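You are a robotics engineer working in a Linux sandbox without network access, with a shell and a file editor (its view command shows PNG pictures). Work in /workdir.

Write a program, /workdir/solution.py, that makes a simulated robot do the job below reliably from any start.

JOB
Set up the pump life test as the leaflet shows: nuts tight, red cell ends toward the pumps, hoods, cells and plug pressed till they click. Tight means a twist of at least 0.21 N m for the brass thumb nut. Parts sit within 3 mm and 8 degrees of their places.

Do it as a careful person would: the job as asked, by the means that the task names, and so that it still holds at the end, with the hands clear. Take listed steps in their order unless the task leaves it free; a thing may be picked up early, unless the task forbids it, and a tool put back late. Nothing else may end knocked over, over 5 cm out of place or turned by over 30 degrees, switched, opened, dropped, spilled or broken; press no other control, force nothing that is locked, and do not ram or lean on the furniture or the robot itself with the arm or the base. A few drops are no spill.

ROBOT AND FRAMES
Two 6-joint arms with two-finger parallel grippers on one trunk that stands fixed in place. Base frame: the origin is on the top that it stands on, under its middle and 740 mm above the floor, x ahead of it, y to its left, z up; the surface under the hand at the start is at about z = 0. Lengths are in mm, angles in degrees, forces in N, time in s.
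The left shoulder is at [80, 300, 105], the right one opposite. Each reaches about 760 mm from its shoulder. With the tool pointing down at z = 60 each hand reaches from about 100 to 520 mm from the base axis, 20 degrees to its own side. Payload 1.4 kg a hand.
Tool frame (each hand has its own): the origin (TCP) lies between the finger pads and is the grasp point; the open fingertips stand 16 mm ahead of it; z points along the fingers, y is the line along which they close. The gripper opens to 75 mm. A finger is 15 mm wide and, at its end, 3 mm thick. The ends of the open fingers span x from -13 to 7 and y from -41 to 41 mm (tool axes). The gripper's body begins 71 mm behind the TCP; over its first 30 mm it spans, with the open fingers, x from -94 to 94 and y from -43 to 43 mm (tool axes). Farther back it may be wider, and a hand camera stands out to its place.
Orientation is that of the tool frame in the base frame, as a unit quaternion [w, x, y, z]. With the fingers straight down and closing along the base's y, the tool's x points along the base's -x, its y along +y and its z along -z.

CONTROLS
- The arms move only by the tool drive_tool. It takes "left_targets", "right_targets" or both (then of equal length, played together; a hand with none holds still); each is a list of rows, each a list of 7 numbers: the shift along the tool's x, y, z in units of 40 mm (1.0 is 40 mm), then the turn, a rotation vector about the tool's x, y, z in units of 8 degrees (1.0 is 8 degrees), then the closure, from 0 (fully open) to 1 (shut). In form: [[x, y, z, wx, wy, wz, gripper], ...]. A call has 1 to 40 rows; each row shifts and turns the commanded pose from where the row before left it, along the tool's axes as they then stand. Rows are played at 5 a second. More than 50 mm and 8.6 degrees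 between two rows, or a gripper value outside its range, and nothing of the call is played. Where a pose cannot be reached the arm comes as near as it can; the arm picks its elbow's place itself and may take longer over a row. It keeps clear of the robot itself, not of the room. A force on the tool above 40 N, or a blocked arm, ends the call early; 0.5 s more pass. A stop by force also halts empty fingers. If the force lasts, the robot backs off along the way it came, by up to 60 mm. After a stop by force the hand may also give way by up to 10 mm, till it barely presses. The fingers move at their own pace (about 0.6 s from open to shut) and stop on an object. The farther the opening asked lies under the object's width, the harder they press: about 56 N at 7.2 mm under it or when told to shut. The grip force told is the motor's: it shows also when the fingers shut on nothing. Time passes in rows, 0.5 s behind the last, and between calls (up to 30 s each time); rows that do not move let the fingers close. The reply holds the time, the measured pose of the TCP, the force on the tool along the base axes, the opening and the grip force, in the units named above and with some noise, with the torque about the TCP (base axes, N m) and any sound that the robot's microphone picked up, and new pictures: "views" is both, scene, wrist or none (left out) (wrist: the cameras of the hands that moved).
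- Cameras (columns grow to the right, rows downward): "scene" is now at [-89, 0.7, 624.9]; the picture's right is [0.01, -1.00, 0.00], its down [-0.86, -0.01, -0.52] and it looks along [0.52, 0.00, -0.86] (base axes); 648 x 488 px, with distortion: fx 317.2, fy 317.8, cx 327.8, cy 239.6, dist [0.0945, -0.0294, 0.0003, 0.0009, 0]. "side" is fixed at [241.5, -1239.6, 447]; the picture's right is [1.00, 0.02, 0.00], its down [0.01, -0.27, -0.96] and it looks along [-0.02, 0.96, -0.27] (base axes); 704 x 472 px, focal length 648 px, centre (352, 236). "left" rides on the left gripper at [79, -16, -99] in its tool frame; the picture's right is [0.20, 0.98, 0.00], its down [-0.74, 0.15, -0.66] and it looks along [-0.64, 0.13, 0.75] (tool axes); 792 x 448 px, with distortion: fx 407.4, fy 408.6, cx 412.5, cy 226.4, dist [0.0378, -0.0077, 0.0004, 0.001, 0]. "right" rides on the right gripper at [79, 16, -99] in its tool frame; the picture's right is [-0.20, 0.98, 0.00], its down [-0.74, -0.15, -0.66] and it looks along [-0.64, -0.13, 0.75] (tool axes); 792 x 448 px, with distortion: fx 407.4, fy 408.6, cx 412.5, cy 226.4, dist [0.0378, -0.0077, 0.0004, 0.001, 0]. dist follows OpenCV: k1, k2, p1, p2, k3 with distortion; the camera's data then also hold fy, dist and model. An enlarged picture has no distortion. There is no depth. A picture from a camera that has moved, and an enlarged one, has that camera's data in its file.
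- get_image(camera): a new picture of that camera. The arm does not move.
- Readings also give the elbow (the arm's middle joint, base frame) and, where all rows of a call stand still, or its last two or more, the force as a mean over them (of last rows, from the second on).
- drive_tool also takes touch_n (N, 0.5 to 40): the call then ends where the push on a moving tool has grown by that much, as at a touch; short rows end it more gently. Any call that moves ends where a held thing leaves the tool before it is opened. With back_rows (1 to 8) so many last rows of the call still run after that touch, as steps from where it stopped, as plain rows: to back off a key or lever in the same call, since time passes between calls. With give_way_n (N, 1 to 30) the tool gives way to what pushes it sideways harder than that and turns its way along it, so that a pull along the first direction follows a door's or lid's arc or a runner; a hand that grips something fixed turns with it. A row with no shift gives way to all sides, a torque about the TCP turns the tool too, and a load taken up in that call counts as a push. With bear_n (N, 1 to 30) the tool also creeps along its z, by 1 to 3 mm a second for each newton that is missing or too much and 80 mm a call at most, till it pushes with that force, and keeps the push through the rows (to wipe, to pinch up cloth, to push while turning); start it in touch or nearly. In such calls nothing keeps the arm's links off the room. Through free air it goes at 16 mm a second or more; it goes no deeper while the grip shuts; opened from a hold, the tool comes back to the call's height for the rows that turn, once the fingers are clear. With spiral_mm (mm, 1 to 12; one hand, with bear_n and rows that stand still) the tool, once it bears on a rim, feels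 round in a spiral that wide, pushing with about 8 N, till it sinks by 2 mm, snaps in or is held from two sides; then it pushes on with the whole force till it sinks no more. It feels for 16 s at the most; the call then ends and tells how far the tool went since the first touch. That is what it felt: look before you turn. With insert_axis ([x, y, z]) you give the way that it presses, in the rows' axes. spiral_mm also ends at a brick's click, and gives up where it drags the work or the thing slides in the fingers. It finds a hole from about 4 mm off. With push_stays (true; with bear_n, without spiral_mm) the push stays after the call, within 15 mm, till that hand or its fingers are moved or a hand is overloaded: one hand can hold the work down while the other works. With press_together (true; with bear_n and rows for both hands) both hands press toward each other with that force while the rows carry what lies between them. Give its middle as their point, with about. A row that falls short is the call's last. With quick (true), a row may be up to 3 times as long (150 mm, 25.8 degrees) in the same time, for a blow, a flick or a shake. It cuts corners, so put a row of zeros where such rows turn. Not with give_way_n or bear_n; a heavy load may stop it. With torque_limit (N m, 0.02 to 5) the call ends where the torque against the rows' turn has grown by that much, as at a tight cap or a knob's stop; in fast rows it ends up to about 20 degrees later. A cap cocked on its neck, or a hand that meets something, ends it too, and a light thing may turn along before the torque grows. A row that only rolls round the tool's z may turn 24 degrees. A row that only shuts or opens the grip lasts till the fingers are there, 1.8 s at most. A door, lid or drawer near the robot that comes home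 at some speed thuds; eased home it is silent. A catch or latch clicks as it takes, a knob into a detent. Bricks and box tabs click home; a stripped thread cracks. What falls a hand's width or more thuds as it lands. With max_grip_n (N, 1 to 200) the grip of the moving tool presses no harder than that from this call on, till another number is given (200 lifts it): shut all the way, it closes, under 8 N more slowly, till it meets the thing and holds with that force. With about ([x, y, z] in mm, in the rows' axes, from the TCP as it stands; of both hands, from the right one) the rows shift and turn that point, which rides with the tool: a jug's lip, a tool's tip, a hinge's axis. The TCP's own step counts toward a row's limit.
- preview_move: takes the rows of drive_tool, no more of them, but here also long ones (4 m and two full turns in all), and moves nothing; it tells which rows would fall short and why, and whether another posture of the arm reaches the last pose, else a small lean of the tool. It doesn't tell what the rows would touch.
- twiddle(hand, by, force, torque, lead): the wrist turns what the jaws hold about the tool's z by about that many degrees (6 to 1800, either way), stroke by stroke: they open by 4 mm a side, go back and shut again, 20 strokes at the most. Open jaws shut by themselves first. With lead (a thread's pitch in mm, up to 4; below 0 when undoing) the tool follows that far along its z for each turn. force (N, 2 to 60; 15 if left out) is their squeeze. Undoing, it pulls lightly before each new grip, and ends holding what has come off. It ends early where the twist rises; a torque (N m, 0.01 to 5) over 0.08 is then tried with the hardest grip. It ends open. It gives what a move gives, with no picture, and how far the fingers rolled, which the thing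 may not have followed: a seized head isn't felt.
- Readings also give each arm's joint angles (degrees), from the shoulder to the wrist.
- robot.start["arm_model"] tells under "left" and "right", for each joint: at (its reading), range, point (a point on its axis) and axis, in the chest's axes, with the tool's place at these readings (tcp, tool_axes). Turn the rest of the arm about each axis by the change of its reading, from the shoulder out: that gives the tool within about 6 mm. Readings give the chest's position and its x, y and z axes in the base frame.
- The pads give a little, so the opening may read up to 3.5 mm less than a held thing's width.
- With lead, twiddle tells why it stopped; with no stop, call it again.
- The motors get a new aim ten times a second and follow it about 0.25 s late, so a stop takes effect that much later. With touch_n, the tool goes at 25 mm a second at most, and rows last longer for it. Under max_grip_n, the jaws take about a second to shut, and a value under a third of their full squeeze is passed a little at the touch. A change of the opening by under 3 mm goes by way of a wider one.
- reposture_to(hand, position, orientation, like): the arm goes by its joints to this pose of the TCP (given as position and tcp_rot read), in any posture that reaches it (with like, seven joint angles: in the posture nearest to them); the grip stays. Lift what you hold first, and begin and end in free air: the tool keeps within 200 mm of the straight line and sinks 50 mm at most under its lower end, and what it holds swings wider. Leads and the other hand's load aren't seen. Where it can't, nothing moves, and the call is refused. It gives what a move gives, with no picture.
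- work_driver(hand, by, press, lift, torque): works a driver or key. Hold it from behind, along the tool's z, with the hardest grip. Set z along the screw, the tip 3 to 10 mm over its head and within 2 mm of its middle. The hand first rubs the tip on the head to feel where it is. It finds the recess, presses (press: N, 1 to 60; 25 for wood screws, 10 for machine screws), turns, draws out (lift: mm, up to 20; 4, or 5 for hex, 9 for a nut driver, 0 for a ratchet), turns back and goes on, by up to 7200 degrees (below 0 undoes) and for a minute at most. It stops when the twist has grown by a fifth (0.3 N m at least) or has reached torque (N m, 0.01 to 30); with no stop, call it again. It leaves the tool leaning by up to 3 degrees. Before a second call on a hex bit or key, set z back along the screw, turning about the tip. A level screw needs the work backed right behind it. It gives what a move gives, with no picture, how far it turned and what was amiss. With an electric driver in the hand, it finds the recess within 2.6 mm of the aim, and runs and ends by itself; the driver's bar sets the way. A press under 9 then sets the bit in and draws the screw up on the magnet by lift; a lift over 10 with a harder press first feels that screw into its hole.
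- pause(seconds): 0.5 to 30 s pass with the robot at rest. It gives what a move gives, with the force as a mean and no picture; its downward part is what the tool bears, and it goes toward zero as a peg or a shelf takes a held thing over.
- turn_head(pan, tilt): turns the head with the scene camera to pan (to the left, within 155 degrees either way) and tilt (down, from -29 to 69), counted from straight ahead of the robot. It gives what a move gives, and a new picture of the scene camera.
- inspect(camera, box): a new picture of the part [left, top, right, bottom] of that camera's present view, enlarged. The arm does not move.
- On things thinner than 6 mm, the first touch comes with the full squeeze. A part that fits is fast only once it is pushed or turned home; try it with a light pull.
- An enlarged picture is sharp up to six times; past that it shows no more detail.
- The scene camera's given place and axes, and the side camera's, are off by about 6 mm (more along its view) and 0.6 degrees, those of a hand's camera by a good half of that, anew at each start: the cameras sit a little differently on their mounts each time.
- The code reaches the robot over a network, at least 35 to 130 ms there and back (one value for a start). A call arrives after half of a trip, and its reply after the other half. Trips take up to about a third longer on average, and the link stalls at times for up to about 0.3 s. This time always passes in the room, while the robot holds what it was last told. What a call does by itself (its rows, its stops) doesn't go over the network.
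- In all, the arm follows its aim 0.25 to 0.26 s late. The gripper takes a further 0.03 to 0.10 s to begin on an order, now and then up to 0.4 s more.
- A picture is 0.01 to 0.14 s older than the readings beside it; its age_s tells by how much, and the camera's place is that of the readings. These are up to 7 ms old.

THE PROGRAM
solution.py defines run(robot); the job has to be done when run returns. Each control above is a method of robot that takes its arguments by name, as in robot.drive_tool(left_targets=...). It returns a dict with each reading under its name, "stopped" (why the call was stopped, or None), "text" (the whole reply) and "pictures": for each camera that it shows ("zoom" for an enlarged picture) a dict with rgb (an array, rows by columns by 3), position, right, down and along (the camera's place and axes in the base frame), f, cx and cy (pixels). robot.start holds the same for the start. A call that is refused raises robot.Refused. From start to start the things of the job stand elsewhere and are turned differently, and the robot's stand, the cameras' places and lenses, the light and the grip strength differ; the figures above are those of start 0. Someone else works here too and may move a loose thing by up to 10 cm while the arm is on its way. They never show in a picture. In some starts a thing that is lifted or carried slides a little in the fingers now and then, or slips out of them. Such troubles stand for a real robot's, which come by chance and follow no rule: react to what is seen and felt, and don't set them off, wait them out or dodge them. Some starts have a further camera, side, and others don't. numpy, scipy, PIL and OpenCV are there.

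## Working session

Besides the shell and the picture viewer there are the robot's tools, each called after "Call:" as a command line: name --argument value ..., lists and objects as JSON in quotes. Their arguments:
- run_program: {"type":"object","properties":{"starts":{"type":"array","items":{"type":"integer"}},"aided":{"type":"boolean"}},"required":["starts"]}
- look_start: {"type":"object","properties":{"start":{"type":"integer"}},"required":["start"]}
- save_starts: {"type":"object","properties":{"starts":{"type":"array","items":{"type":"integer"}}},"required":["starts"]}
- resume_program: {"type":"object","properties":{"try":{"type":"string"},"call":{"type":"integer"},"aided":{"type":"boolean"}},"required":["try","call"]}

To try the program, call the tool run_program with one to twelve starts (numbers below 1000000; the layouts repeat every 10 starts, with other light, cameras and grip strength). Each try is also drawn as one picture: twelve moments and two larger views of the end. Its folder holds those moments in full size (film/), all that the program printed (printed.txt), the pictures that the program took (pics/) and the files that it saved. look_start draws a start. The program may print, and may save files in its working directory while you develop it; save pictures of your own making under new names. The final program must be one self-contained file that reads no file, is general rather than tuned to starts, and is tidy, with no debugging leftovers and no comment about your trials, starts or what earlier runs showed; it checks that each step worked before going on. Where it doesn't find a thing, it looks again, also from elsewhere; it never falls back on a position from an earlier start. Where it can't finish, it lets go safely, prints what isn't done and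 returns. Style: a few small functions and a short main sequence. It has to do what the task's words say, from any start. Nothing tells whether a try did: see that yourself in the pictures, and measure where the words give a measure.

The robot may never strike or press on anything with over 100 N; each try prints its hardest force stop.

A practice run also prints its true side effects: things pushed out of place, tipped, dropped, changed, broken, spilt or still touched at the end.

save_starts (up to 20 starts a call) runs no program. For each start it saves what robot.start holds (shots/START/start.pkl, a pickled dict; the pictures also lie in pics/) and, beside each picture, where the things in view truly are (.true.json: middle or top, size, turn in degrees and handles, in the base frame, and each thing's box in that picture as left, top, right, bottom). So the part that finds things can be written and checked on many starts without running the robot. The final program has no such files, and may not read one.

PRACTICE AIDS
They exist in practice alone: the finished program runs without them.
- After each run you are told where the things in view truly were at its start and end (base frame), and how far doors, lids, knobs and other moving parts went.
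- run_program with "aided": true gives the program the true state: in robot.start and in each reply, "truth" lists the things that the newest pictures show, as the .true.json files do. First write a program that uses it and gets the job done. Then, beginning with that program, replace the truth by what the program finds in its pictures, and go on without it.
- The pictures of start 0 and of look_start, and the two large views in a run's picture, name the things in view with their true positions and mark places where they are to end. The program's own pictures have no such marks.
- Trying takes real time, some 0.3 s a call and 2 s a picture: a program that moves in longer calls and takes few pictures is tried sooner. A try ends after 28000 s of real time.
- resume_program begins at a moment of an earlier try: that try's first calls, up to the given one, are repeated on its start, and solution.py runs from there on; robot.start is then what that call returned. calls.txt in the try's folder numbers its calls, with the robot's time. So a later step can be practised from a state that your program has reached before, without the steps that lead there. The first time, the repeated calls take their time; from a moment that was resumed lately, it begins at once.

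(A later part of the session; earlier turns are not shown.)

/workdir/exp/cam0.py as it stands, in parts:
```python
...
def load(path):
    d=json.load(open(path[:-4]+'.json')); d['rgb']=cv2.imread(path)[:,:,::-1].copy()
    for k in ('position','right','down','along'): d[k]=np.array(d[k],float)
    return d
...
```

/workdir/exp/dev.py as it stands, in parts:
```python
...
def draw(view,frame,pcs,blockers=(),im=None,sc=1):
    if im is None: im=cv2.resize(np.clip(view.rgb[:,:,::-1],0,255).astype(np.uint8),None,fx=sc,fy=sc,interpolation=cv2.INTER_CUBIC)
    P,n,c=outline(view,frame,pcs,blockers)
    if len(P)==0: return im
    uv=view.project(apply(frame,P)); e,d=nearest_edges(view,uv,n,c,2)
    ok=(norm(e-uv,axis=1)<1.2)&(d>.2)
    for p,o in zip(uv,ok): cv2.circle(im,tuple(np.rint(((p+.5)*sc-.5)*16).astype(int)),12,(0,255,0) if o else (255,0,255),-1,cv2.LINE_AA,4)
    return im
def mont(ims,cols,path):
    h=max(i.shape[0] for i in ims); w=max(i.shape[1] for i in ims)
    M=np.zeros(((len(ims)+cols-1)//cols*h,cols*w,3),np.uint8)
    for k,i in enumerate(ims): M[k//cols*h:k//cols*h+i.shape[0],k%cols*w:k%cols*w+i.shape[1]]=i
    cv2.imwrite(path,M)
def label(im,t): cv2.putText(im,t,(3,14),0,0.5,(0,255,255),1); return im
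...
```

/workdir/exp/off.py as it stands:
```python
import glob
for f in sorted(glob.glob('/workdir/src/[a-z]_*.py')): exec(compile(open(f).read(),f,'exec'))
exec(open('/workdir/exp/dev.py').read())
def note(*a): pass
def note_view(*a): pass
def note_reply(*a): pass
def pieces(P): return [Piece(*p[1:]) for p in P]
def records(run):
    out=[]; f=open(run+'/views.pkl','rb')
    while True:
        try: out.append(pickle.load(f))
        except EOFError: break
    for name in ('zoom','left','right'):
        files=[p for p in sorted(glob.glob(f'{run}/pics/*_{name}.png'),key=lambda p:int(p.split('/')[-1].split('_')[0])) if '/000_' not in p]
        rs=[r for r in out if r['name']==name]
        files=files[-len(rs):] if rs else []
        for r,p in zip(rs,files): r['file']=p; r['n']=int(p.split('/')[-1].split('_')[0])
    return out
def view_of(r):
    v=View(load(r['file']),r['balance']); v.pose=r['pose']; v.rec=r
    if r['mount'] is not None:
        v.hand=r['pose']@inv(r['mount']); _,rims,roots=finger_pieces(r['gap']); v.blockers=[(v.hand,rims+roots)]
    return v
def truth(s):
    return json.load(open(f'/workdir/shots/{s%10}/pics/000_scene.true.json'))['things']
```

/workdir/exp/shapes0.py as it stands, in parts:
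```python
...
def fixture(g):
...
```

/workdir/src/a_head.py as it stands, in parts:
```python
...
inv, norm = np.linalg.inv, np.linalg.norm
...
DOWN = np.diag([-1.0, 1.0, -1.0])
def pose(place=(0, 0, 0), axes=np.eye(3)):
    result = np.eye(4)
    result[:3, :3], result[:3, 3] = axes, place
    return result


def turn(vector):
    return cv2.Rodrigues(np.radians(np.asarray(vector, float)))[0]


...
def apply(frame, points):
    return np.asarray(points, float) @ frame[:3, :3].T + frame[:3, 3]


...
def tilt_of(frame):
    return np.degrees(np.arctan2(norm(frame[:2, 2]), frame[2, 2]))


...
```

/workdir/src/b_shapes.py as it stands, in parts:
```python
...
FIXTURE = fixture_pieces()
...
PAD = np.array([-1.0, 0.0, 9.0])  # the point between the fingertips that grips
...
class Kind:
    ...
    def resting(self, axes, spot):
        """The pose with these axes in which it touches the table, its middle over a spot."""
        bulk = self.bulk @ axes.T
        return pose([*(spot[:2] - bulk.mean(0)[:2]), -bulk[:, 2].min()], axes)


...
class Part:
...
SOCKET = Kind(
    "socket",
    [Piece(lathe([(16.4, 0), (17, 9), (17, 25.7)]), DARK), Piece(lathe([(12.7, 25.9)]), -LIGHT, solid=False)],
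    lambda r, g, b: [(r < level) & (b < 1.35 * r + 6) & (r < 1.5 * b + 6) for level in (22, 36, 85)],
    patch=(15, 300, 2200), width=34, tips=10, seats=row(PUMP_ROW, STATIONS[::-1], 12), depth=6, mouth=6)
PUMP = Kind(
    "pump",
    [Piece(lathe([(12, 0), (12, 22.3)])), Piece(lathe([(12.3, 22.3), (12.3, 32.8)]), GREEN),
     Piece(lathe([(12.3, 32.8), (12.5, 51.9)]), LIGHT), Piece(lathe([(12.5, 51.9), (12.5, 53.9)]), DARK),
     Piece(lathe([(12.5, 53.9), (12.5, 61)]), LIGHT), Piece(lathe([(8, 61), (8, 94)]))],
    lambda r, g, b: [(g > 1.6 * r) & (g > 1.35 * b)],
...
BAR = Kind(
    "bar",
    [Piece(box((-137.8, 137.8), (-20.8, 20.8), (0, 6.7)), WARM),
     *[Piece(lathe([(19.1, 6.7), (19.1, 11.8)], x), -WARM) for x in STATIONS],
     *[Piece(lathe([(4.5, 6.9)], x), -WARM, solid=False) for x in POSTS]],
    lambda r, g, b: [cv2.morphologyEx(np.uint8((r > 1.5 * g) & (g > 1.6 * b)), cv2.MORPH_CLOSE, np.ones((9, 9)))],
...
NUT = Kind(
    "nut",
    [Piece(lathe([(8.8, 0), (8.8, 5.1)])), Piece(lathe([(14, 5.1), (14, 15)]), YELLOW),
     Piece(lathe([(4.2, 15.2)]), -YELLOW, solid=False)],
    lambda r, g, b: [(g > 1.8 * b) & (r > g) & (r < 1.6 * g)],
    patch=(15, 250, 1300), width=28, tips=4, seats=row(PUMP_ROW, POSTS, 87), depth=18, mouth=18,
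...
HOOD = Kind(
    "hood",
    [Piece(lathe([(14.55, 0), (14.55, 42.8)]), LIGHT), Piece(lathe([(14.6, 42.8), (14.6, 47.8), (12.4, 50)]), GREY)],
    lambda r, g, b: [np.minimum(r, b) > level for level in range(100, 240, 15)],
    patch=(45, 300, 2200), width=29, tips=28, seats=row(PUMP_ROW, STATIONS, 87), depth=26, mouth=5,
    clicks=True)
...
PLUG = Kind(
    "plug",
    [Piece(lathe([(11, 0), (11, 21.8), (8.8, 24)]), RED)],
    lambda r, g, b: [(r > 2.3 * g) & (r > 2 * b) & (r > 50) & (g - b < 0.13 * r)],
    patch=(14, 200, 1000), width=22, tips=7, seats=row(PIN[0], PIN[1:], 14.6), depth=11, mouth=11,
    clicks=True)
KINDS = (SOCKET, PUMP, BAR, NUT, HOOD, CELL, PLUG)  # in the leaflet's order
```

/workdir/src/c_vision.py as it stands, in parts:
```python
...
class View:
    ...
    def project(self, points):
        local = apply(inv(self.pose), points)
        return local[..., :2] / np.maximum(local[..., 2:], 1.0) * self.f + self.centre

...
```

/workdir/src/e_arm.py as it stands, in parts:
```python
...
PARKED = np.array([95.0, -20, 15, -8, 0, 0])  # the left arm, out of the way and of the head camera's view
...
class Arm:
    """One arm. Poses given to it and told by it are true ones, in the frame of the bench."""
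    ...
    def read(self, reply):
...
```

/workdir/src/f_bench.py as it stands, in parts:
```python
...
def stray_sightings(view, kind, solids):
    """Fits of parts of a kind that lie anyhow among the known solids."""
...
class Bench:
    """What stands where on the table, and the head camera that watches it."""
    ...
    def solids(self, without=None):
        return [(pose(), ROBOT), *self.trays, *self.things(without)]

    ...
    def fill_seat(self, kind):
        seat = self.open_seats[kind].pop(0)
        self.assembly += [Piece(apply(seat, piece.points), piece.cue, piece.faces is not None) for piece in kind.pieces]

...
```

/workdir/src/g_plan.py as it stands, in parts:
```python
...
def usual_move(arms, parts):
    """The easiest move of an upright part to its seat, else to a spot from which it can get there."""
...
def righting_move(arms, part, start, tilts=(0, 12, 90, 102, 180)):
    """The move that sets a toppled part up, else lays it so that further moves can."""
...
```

```bash
cd /workdir && grep -n "" runs/017_start220/log.txt | sed -n '/\[28[5-9] /,$p' | cut -c1-260 | head -60; sed -n 285,312p runs/017_start220/calls.txt | cut -c1-200; ls runs/017_start220/pics | grep png | sort -n | sed -n 95,125p | tr '\n' ' '
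```

```text
287:[286 431s 365r]   swing [-13.38   3.4   11.18 -36.76  -2.1    0.98] off [ 0.11 -0.36  0.23 -0.13  0.08 -0.19] F [ 1.   0.1 -0.4]
288:[287 431s 367r] refind pump 0.86 103.0 moved [-0.96 -0.53  0.    0.    0.   -0.  ] z 8.37
289:[288 432s 367r]   settle 0.9 [-0.51 -1.66 -0.97 -0.06  0.29  0.01] [-0.25  0.19 -0.05  0.11 -0.03  0.31]
290:[289 434s 368r] glide [ -0.51  -1.66 -62.97] miss [-0.7  -0.61  1.38  0.   -0.02 -0.18]
291:[289 434s 368r]   settle 0.56 [-0.7  -0.61  0.38  0.   -0.02 -0.18] [ 0.03 -0.18  0.06  0.06 -0.   -0.08]
292:[290 436s 369r] gripped pump 23.6 38.5 [ 0.68  0.61 -0.44 -0.    0.03  0.18]
293:[291 437s 370r] glide [ 0.  0. 18.] miss [ 1.03 -0.18  3.31 -0.08 -0.32 -0.02]
294:[291 437s 370r] travel [-46.64  26.35 -12.78 -33.77 -10.74 -20.62] rows 10 spare [ 0.71 16.75  8.29]
295:[292 439s 371r]    REPLY {'stopped': 'stopped in row 9 (left hand): the held thing left the tool; the commanded pose is now the measured one', 'stopped in row 9 (left hand)': 'the held thing left the tool; the commanded pose is now the measured one'} F [ 3
296:[292 439s 371r] FAILED a part slipped out of the fingers ['fit_all', 'carry_out', 'seat', 'insert', 'line_up', 'reach', 'travel', 'move']
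297:[295 443s 372r] glide [-0.04  0.03 30.  ] miss [ 1.53 -1.71  0.14 -0.28 -0.26 -0.1 ]
298:[296 445s 373r]   swing [-36.26  20.04 -11.12 -29.06  -8.01 -14.09] off [ 0.13 -0.49  0.42 -0.01  0.29  0.35] F [ 2.5 -1.9  1.1]
299:[296 445s 373r] travel [ 95. -20.  15.  -8.   0.   0.] rows 23 spare [16. 30. 30.]
300:[298 452s 376r]   swing [ 95. -20.  15.  -8.   0.   0.] off [ 1.6   0.15 -0.41  0.29 -0.85 -0.88] F [ 0.  -0.1  1. ]
301:[301 452s 382r] parts [('pump', 450, 217), ('pump', 450, 277), ('bar', 469, -1), ('nut', 290, -351), ('nut', 139, -241), ('hood', 171, -171), ('hood', 286, -194), ('hood', 230, -293), ('hood', 117, -135), ('cell', 448, -196), ('cell', 447, -334), ('cell', 
302:[301 452s 382r] travel [ 43.93  25.92 -25.17  -3.61   0.47  -0.64] rows 21 spare [16. 30. 30.]
303:[304 461s 386r] drift 0.68 632.99 [ 0.    0.57  0.12  0.04  0.05 -0.  ]
304:[304 461s 386r] SEATED pump 0.05 [-0.08  0.07 -0.45 -0.   -0.   -0.  ] 4.79
305:[304 461s 387r] parts [('pump', 450, 217), ('pump', 450, 277), ('bar', 469, -1), ('nut', 290, -351), ('nut', 139, -241), ('hood', 171, -171), ('hood', 286, -194), ('hood', 230, -293), ('hood', 117, -135), ('cell', 448, -196), ('cell', 447, -334), ('cell', 
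306:[304 461s 388r] travel [-95. -20.  15.  -8.   0.   0.] rows 21 spare [16. 30. 30.]
307:[306 468s 390r]   swing [-95. -20.  15.  -8.   0.   0.] off [ 0.17  0.   -0.25 -0.16 -0.02 -0.15] F [1.  0.2 0.9]
308:[306 468s 390r] travel [ 37.44 -25.95  27.12  -3.65   0.41  -3.36] rows 20 spare [14.34 30.   28.34]
309:[309 474s 393r] drift 0.65 258.29 [-0.31  0.72 -0.52  0.04 -0.02 -0.03]
310:[309 474s 394r] parts [('pump', 450, 217), ('pump', 450, 277), ('bar', 469, -1), ('nut', 290, -351), ('nut', 139, -241), ('hood', 171, -171), ('hood', 286, -194), ('hood', 230, -293), ('hood', 117, -135), ('cell', 448, -196), ('cell', 447, -334), ('cell', 
311:[309 474s 394r] travel [-95. -20.  15.  -8.   0.   0.] rows 20 spare [14.34 28.34 30.  ]
312:[311 481s 397r]   swing [-95. -20.  15.  -8.   0.   0.] off [ 0.25  0.01 -0.01 -0.08 -0.08 -0.46] F [-0.2  0.5 -0.1]
313:[311 481s 397r] travel [-66.25  10.55  -4.36  -6.58  -0.61   6.86] rows 22 spare [16. 30. 30.]
314:[314 487s 400r] drift 0.78 568.82 [-0.42  0.44 -0.46 -0.02 -0.02 -0.01]
315:[314 487s 401r] parts [('pump', 450, 217), ('pump', 450, 277), ('bar', 469, -1), ('nut', 290, -351), ('nut', 139, -241), ('hood', 171, -171), ('hood', 286, -194), ('hood', 230, -293), ('hood', 117, -135), ('cell', 448, -196), ('cell', 447, -334), ('cell', 
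316:[314 487s 401r] travel [ 95. -20.  15.  -8.   0.   0.] rows 22 spare [16. 30. 30.]
317:[316 495s 404r]   swing [ 95. -20.  15.  -8.   0.   0.] off [ 0.42 -0.05  0.19  0.02  0.   -0.37] F [ 0.9 -0.2  0.5]
318:[316 495s 404r] travel [-38.7  -25.36  26.76  -3.31  -0.45   8.51] rows 19 spare [11.64 30.   25.64]
319:[319 500s 407r] drift 0.71 220.21 [-0.4   0.12  0.3  -0.    0.03  0.09]
320:[319 500s 407r] parts [('pump', 450, 217), ('pump', 450, 277), ('bar', 469, -1), ('nut', 290, -351), ('nut', 139, -241), ('hood', 171, -171), ('hood', 286, -194), ('hood', 230, -293), ('hood', 117, -135), ('cell', 448, -196), ('cell', 447, -334), ('cell', 
321:[319 500s 407r] travel [ 95. -20.  15.  -8.   0.   0.] rows 19 spare [11.64 25.64 30.  ]
322:[321 508s 410r]   swing [ 95. -20.  15.  -8.   0.   0.] off [ 0.21  0.03  0.26  0.18  0.06 -0.16] F [-0.6  0.  -1.2]
323:[321 508s 410r] travel [18.98 13.6  -7.44 -4.69  0.18 -1.5 ] rows 17 spare [16. 30. 30.]
324:[324 512s 413r] drift 0.55 320.4 [-0.52  2.13  0.79 -0.19 -0.34 -0.16]
325:[324 512s 414r] parts [('pump', 450, 217), ('pump', 450, 277), ('bar', 469, -1), ('nut', 290, -351), ('nut', 139, -241), ('hood', 171, -171), ('hood', 286, -194), ('hood', 230, -293), ('hood', 117, -135), ('cell', 448, -196), ('cell', 447, -334), ('cell', 
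326:[324 512s 414r] travel [-95. -20.  15.  -8.   0.   0.] rows 17 spare [16. 30. 30.]
327:[326 519s 416r]   swing [-95. -20.  15.  -8.   0.   0.] off [ 0.    0.09 -0.47  0.21 -0.08 -0.05] F [-0.3 -0.2  0.4]
328:[326 519s 416r] travel [-44.12  31.69 -34.23  -3.83  -0.46   6.68] rows 22 spare [16. 30. 30.]
329:[329 525s 419r] drift 0.66 568.11 [ 0.64 -0.38  0.06 -0.06  0.17 -0.07]
330:[329 525s 420r] parts [('pump', 450, 217), ('pump', 450, 277), ('bar', 469, -1), ('nut', 290, -351), ('nut', 139, -241), ('hood', 171, -171), ('hood', 286, -194), ('hood', 230, -293), ('hood', 117, -135), ('cell', 448, -196), ('cell', 447, -334), ('cell', 
331:[329 525s 420r] travel [ 95. -20.  15.  -8.   0.   0.] rows 22 spare [16. 30. 30.]
332:[331 533s 424r]   swing [ 95. -20.  15.  -8.   0.   0.] off [-0.04  0.16 -0.32  0.07  0.01  0.02] F [0.4 0.1 0.3]
333:[331 533s 424r] travel [-18.9   11.77  -5.3   -6.45  -0.28   7.18] rows 16 spare [16. 30. 30.]
334:[334 538s 427r] drift 0.61 380.93 [ 0.38 -0.28  0.44 -0.06 -0.12 -0.04]
335:[334 538s 427r] parts [('pump', 450, 217), ('pump', 450, 277), ('bar', 469, -1), ('nut', 290, -351), ('nut', 139, -241), ('hood', 171, -171), ('hood', 286, -194), ('hood', 230, -293), ('hood', 117, -135), ('cell', 448, -196), ('cell', 447, -334), ('cell', 
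336:[334 538s 427r] travel [ 95. -20.  15.  -8.   0.   0.] rows 16 spare [16. 30. 30.]
337:[336 544s 429r]   swing [ 95. -20.  15.  -8.   0.   0.] off [-0.34  0.05  0.17 -0.06  0.17  0.38] F [ 0.6 -0.3 -0.4]
338:[336 544s 431r] MOVE pump left True 1.71 [449.86 277.18   8.  ] [348.14 -27.48  18.  ] lean 22.0
339:[336 544s 431r] travel [ -2.93  14.52  -1.71 -35.08  -0.98   3.44] rows 17 spare [ 1.   30.   12.19]
340:[338 551s 434r]   swing [ -2.93  14.52  -1.71 -35.08  -0.98   3.44] off [ 0.17 -0.1  -0.41  0.42 -0.16 -0.1 ] F [ 0.1 -0.1 -0.5]
341:[339 551s 434r] refind pump 0.87 104.0 moved [-1.76 -0.16  0.    0.   -0.    0.  ] z 8.89
342:[340 552s 435r]   settle 1.02 [-1.53 -0.9  -2.5   0.12  0.08 -0.04] [-0.21 -0.3   0.9  -0.52  0.17  0.14]
343:[341 554s 436r]   swing [ -2.97  14.15  -1.22 -35.2   -0.96   3.48] off [ 0.14  0.06  0.13 -0.27 -0.13  0.04] F [ 0.5  0.9 -1.1]
344:[341 554s 436r]   settle 0.48 [-0.71 -0.54  0.91  0.13  0.06 -0.13] [-0.14 -0.08 -0.12  0.29  0.12 -0.03]
345:[342 556s 437r] glide [ -0.71  -0.54 -61.09] miss [-0.2  -0.72 -0.55  0.13  0.11 -0.11]
346:[342 556s 437r]   settle 1.35 [-0.2  -0.72 -1.55  0.13  0.11 -0.11] [-0.09  0.11  0.15 -0.17  0.13  0.03]
285 428.6 s drive_tool
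286 430.6 s drive_tool
287 430.6 s get_image
288 431.6 s drive_tool
289 434.0 s drive_tool
290 435.6 s drive_tool
291 437.0 s drive_tool
292 439.3 s drive_tool
293 440.1 s drive_tool
294 441.1 s drive_tool
295 442.7 s drive_tool
296 444.7 s drive_tool
297 449.9 s drive_tool
298 451.9 s drive_tool
299 452.0 s inspect
300 452.1 s inspect
301 452.2 s inspect
302 459.8 s drive_tool
303 460.6 s drive_tool
304 460.6 s get_image
305 466.4 s drive_tool
306 468.4 s drive_tool
307 473.1 s drive_tool
308 473.8 s drive_tool
309 473.9 s get_image
310 479.3 s drive_tool
311 481.3 s drive_tool
312 486.3 s drive_tool
430_left.png 435_right.png 440_left.png 446_left.png 451_left.png 460_left.png 470_left.png 473_zoom.png 474_zoom.png 475_zoom.png 478_left.png 484_right.png 489_left.png 494_left.png 499_right.png 505_left.png 510_left.png 513_zoom.png 514_zoom.png 515_zoom.png 518_left.png 524_right.png 529_left.png 534_left.png 539_right.png 545_left.png 550_left.png 553_zoom.png 554_zoom.png 555_zoom.png 558_left.png 
```

```bash
cd /workdir && cat > exp/stray1.py <<'E'
exec(open('/workdir/exp/off.py').read())
for s,lo,hi in ((220,299,336),(222,202,240)):
    rs=records(f'runs/017_start{s}')
    bad=[r['call'] for r in rs if norm(np.array(load(r['file'])['position'])-r['stated'][:3,3])>0.2]
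    print(s,len(rs),'mismatch',bad)
    ims=[label(cv2.resize(np.clip(view_of(r).rgb[:,:,::-1],0,255).astype(np.uint8),(660,373)),f"{r['call']} {r['name']}") for r in rs if lo<=r['call']<=hi]
    mont(ims,3,f'tmp/search{s}.png')
E
python3 exp/stray1.py
```

```text
220 168 mismatch []
222 160 mismatch []
```

View /workdir/tmp/search220.png

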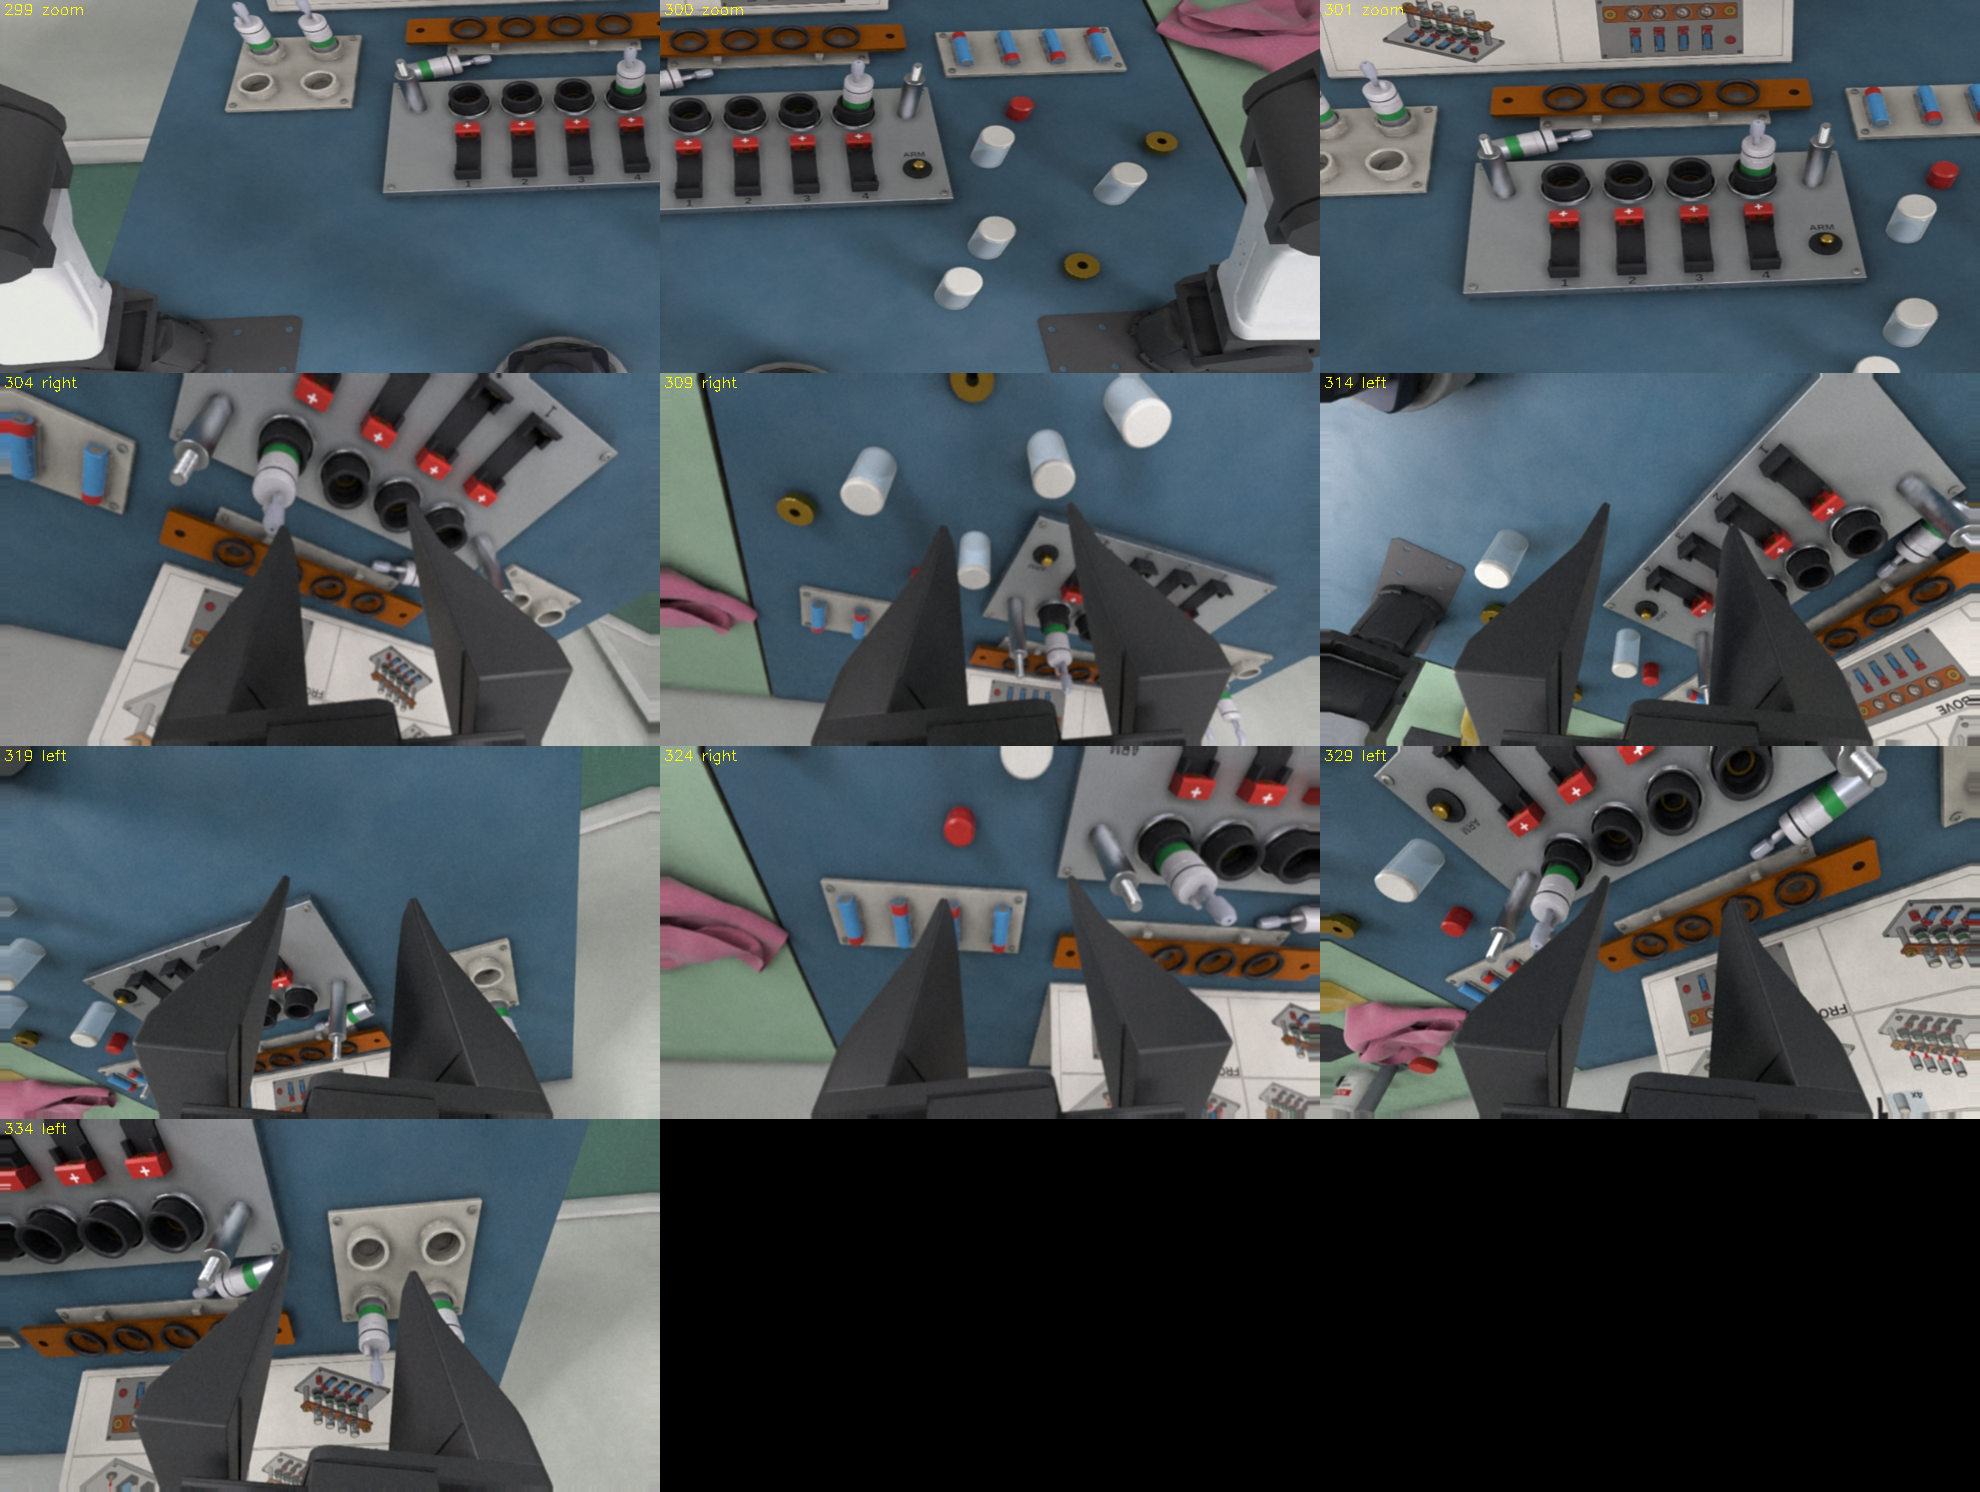

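View /workdir/tmp/search222.png

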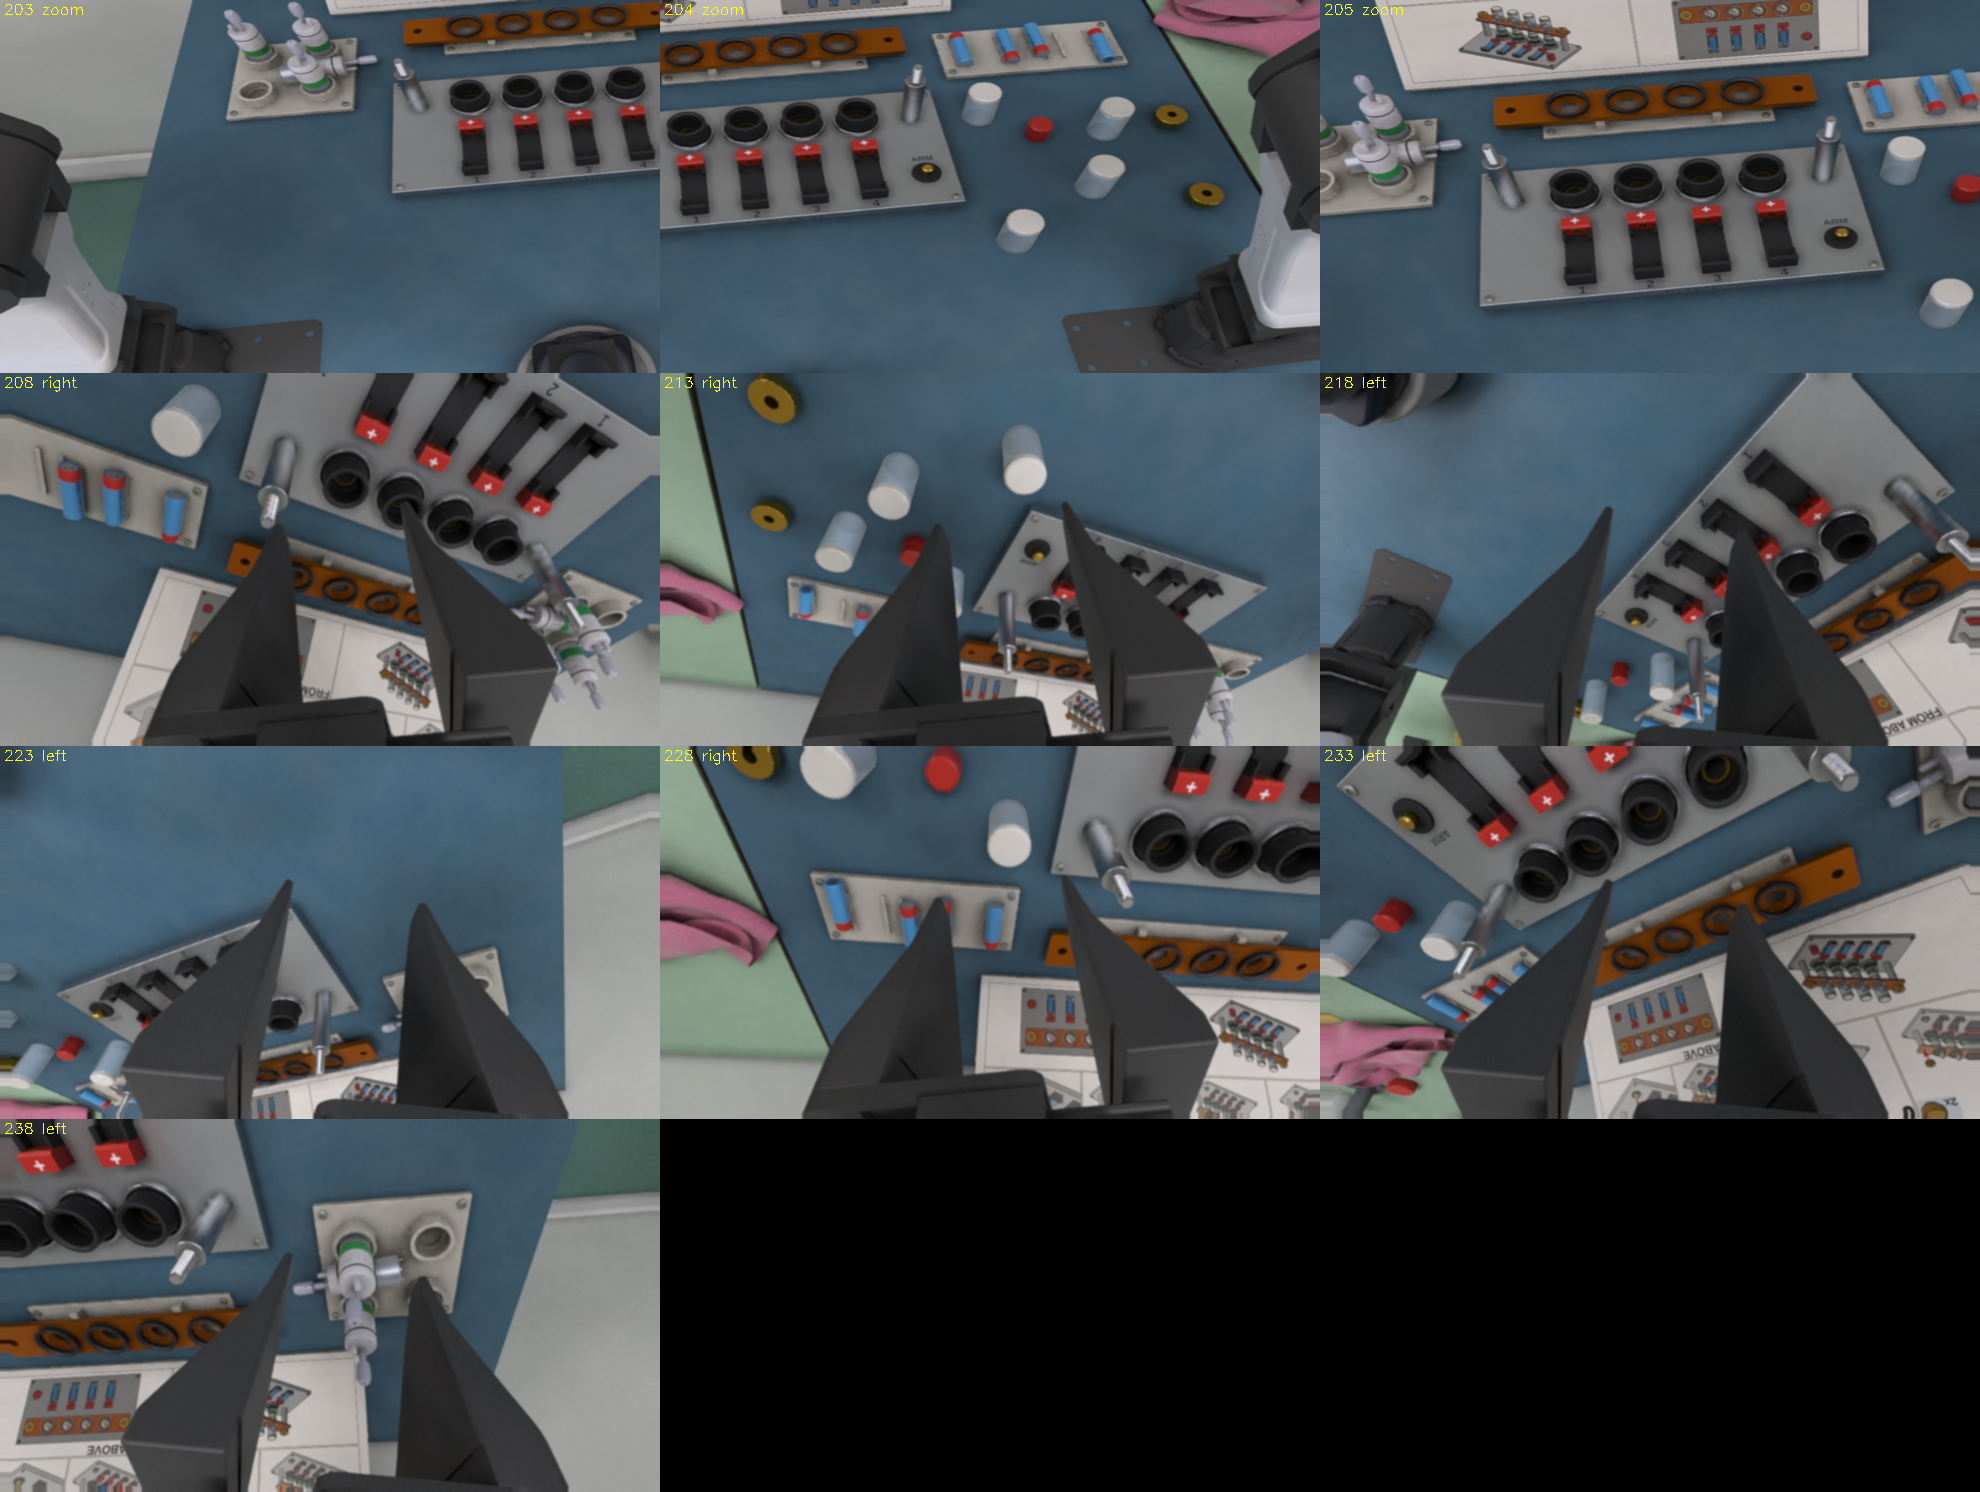

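```bash
cd /workdir && cat >> exp/off.py <<'E'

class Rb:
    start=pickle.load(open('/workdir/shots/0/start.pkl','rb')); n=0
    def preview_move(**k): Rb.n+=1; assert len(list(k.values())[0])<=40; return dict(text='every row is in reach')
K={k.name:k for k in KINDS}
def bench_at(r):
    b=Bench(Rb); b.fixture=r['fixture']
    for n,c in r['seats'].items():
        while len(b.open_seats[K[n]])>c: b.fill_seat(K[n])
    b.parts=[Part(K[n],p) for n,p in r['parts']]
    b.trays=[(b.fixture@pose([160,0,0]),BAR.tray)]+[(b.fixture@pose([x,y,0]),PUMP.tray) for x in (80,140) for y in (220,280)]
    return b
def parked_arms(b):
    arms=[Arm(Rb,b,n) for n in ('left','right')]
    for a in arms: a.aim=a.joints=PARKED*[a.side,1,1,1,1,1]; a.opening=50
    return arms
E
cat > exp/stray2.py <<'E'
exec(open('/workdir/exp/off.py').read())
import time
for s,lo,hi in ((220,299,336),(222,202,240),(222,383,420)):
    rs=[r for r in records(f'runs/017_start{s}') if lo<=r['call']<=hi]; b=bench_at(rs[-1]); ims=[]
    for r in rs:
        v=view_of(r); t=time.time(); fits=sorted(stray_sightings(v,PUMP,b.solids()[1:]),key=lambda f:-f.support*f.count)
        print(s,r['call'],r['name'],'%.1fs'%(time.time()-t),len(fits),[(round(f.support,2),int(f.count),apply(f.pose,[0,0,47]).round(),f.pose[:3,2]) for f in fits[:2]])
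        if fits:
            im=draw(v,fits[0].pose,PUMP.pieces,b.solids()[1:],sc=2); c=(v.project(apply(fits[0].pose,[0,0,40]))*2).astype(int); c=np.maximum(c,150)
            ims.append(label(im[c[1]-150:c[1]+150,c[0]-150:c[0]+150].copy(),f"{r['call']} {r['name']}"))
    if ims: mont(ims,5,f'tmp/stray{s}_{lo}.png')
E
python3 exp/stray2.py
```

```text
220 299 zoom 4.3s 14 [(np.float64(0.9), 52, array([407.,  96.,  20.]), array([ 0.27, -0.96,  0.03])), (np.float64(0.91), 51, array([431., 209.,  76.]), array([-0.03, -0.01,  1.  ]))]
220 300 zoom 0.7s 1 [(np.float64(0.85), 52, array([341., -77.,  75.]), array([-0.01,  0.  ,  1.  ]))]
220 301 zoom 4.7s 13 [(np.float64(0.91), 58, array([342., -78.,  74.]), array([-0.01,  0.  ,  1.  ])), (np.float64(0.86), 60, array([431., 210.,  75.]), array([-0.03, -0.01,  1.  ]))]
220 304 right 2.0s 1 [(np.float64(0.91), 77, array([348., -79.,  66.]), array([-0.,  0.,  1.]))]
220 309 right 1.5s 1 [(np.float64(0.81), 50, array([336., -86.,  74.]), array([-0.03, -0.04,  1.  ]))]
220 314 left 1.6s 5 [(np.float64(0.92), 57, array([407.,  98.,  18.]), array([ 0.27, -0.96, -0.  ])), (np.float64(0.9), 57, array([405.,  98.,  20.]), array([ 0.3 , -0.95, -0.02]))]
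220 319 left 1.7s 0 []
220 324 right 1.5s 1 [(np.float64(0.89), 77, array([348., -78.,  65.]), array([-0.01,  0.01,  1.  ]))]
220 329 left 3.6s 8 [(np.float64(0.92), 92, array([411.,  97.,  16.]), array([ 0.25, -0.97,  0.04])), (np.float64(0.91), 82, array([411.,  97.,  16.]), array([ 0.28, -0.96, -0.  ]))]
220 334 left 3.9s 4 [(np.float64(0.86), 66, array([438., 217.,  68.]), array([-0.05, -0.01,  1.  ])), (np.float64(0.94), 34, array([412.,  98.,  15.]), array([ 0.23, -0.97, -0.  ]))]
222 203 zoom 4.0s 6 [(np.float64(0.87), 50, array([423., 261.,  77.]), array([-0.04, -0.01,  1.  ])), (np.float64(0.87), 50, array([423., 203.,  76.]), array([-0.03, -0.01,  1.  ]))]
222 204 zoom 0.0s 0 []
222 205 zoom 3.3s 4 [(np.float64(0.85), 61, array([366., 203.,  76.]), array([-0.03, -0.01,  1.  ])), (np.float64(0.84), 59, array([425., 204.,  75.]), array([-0.03, -0.01,  1.  ]))]
222 208 right 4.4s 0 []
222 213 right 0.2s 0 []
222 218 left 0.0s 0 []
222 223 left 0.0s 0 []
222 228 right 0.0s 0 []
222 233 left 0.0s 0 []
222 238 left 1.8s 4 [(np.float64(0.82), 73, array([375., 211.,  67.]), array([-0.03,  0.01,  1.  ])), (np.float64(0.66), 39, array([426., 211.,  69.]), array([0.14, 0.  , 0.99]))]
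222 383 zoom 3.0s 4 [(np.float64(0.86), 49, array([338., -84.,  74.]), array([-0.01, -0.  ,  1.  ])), (np.float64(0.84), 49, array([336.,  15.,  74.]), array([-0.01, -0.  ,  1.  ]))]
222 384 zoom 2.2s 2 [(np.float64(0.83), 53, array([337., -84.,  74.]), array([-0.01,  0.  ,  1.  ])), (np.float64(0.8), 52, array([337.,  15.,  73.]), array([-0.01, -0.  ,  1.  ]))]
222 385 zoom 3.2s 3 [(np.float64(0.87), 61, array([339., -84.,  72.]), array([-0.01,  0.  ,  1.  ])), (np.float64(0.9), 43, array([413., 203.,  18.]), array([ 0.15, -0.99, -0.02]))]
222 388 left 5.7s 6 [(np.float64(0.94), 63, array([413., 203.,  18.]), array([ 0.13, -0.99,  0.  ])), (np.float64(0.94), 63, array([413., 203.,  18.]), array([ 0.14, -0.99, -0.01]))]
222 393 right 1.9s 1 [(np.float64(0.82), 49, array([332., -92.,  74.]), array([-0.04, -0.03,  1.  ]))]
222 398 left 1.7s 0 []
222 403 left 0.0s 0 []
222 408 right 5.4s 2 [(np.float64(0.91), 79, array([341., -37.,  68.]), array([-0.01, -0.  ,  1.  ])), (np.float64(0.84), 63, array([344., -85.,  65.]), array([0.  , 0.01, 1.  ]))]
222 413 left 5.5s 3 [(np.float64(0.92), 67, array([343.,  16.,  65.]), array([0.  , 0.01, 1.  ])), (np.float64(0.84), 67, array([339., -30.,  73.]), array([-0.01,  0.03,  1.  ]))]
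222 418 left 2.5s 4 [(np.float64(0.84), 92, array([342.,  18.,  68.]), array([-0.  ,  0.01,  1.  ])), (np.float64(0.94), 58, array([412., 202.,  20.]), array([ 0.11, -0.99,  0.02]))]
```

```bash
cd /workdir && cat > exp/right1.py <<'E'
exec(open('/workdir/exp/off.py').read())
import time
def lying(kind,mid,axis):
    z=np.array(axis,float); z/=norm(z); x=np.cross([0.01,0,1],z); x/=norm(x); A=np.c_[x,np.cross(z,x),z]
    return pose(np.array(mid)-A@kind.bulk.mean(0),A)
def chain(b,kind,T):
    arms=parked_arms(b); part=Part(kind,T,True); b.parts.append(part); line=''
    for i in range(5):
        t=time.time(); Rb.n=0
        for a in arms: a.verdicts={}
        m=righting_move(arms,part,part.pose) if kind.round and tilt_of(part.pose)>25 else usual_move(arms,[part])
        if not m.arm: line+=' NONE %.0fs'%(time.time()-t); break
        h0,h1=part.pose@m.grasp,m.goal@m.grasp
        line+='\n   [%s %s c%.1f along %.0f lean %.0f->%.0f tilt %.0f p%d %.0fs]'%(m.arm.name[0],'seat' if m.final else m.goal[:2,3].round(),m.cost,apply(m.grasp,PAD)[2],np.degrees(np.arcsin(-h0[2,0])),np.degrees(np.arcsin(-h1[2,0])),tilt_of(m.goal),Rb.n,time.time()-t)
        if m.final: break
        part.pose=m.goal
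    b.parts.remove(part); return line
if __name__=='__main__':
  for s,call,mid,axis in ((220,334,(412,97,12.5),(.25,-.97,0)),(222,238,(413,203,18.5),(.13,-.99,0)),(222,418,(413,203,18.5),(.13,-.99,0))):
    r=[r for r in records(f'runs/017_start{s}') if r['call']==call][0]; b=bench_at(r)
    print(s,call,chain(b,PUMP,lying(PUMP,mid,axis)),flush=True)
  for k in (SOCKET,PUMP,NUT,HOOD,PLUG):
    for axes in (turn([0,90,0]),turn([90,0,0]),DOWN):
        b=bench_at(r); b.open_seats[k]=list(k.seats[-1:])
        if k is SOCKET: b.assembly=list(FIXTURE)
        print(k.name,axes[:,2],chain(b,k,k.resting(axes,np.array([200,130,0]))),flush=True)
E
timeout 560 python3 exp/right1.py
```

```text
220 334 
   [r seat c9.3 along 44 lean 38->-52 tilt 0 p0 0s]
222 238  NONE 1s
222 418 
   [l [ 97. 145.] c7.6 along 8 lean 0->0 tilt 90 p2 2s]
   [r seat c7.8 along 44 lean 38->-52 tilt 0 p1 1s]
socket [1. 0. 0.] 
   [l [154. 186.] c5.4 along 15 lean -0->-0 tilt 90 p3 2s]
   [r [149.  -2.] c8.7 along 15 lean -30->48 tilt 12 p1 1s]
   [r seat c1.8 along 17 lean 10->22 tilt 0 p0 0s]
socket [ 0. -1.  0.]  NONE 0s
socket [ 0.  0. -1.]  NONE 186s
pump [1. 0. 0.] 
   [l [ 97. 145.] c5.6 along 32 lean -0->-0 tilt 90 p4 2s]
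   [r [120. -90.] c9.1 along 44 lean 38->-52 tilt 0 p2 1s]
   [l seat c1.3 along 46 lean 22->22 tilt 0 p2 0s]
pump [ 0. -1.  0.] 
   [r [120. -80.] c8.1 along 8 lean 46->-32 tilt 12 p2 1s]
   [l seat c1.4 along 46 lean 10->22 tilt 0 p2 0s]
pump [ 0.  0. -1.] 
   [l [248. 280.] c6.1 along 8 lean 38->-40 tilt 102 p4 3s]
   [r [120. -90.] c11.5 along 44 lean 46->-56 tilt 0 p2 1s]
   [l seat c1.3 along 46 lean 22->22 tilt 0 p2 0s]
nut [1. 0. 0.] 
   [l [160. 183.] c5.5 along 9 lean -0->-0 tilt 90 p3 2s]
   [r [149.  -1.] c9.8 along 9 lean -30->48 tilt 12 p1 1s]
   [r seat c1.9 along 9 lean -12->-0 tilt 0 p0 0s]
nut [ 0. -1.  0.] 
   [r [135. -89.] c9.2 along 9 lean 46->-32 tilt 12 p2 1s]
   [r seat c1.6 along 9 lean 12->-0 tilt 0 p1 0s]
nut [ 0.  0. -1.]  NONE 147s
hood [1. 0. 0.] 
   [l [230. 224.] c5.4 along 9 lean -0->-0 tilt 90 p3 1s]
   [l seat c4.6 along 9 lean -30->60 tilt 0 p1 0s]
hood [ 0. -1.  0.] 
   [r seat c6.0 along 33 lean 46->-44 tilt 0 p1 1s]
hood [ 0.  0. -1.] 
   [l [194. 294.] c6.0 along 9 lean 38->-40 tilt 102 p5 3s]
   [r seat c6.5 along 33 lean 46->-56 tilt 0 p1 0s]
plug [1. 0. 0.] 
   [l [155. 186.] c5.7 along 12 lean -0->-0 tilt 90 p4 2s]
   [r [133. -91.] c12.5 along 12 lean 38->-40 tilt 12 p2 1s]
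   [r seat c0.6 along 14 lean 12->22 tilt 0 p3 1s]
plug [ 0. -1.  0.] 
   [r seat c6.0 along 12 lean 46->-44 tilt 0 p1 0s]
plug [ 0.  0. -1.]  NONE 117s
```

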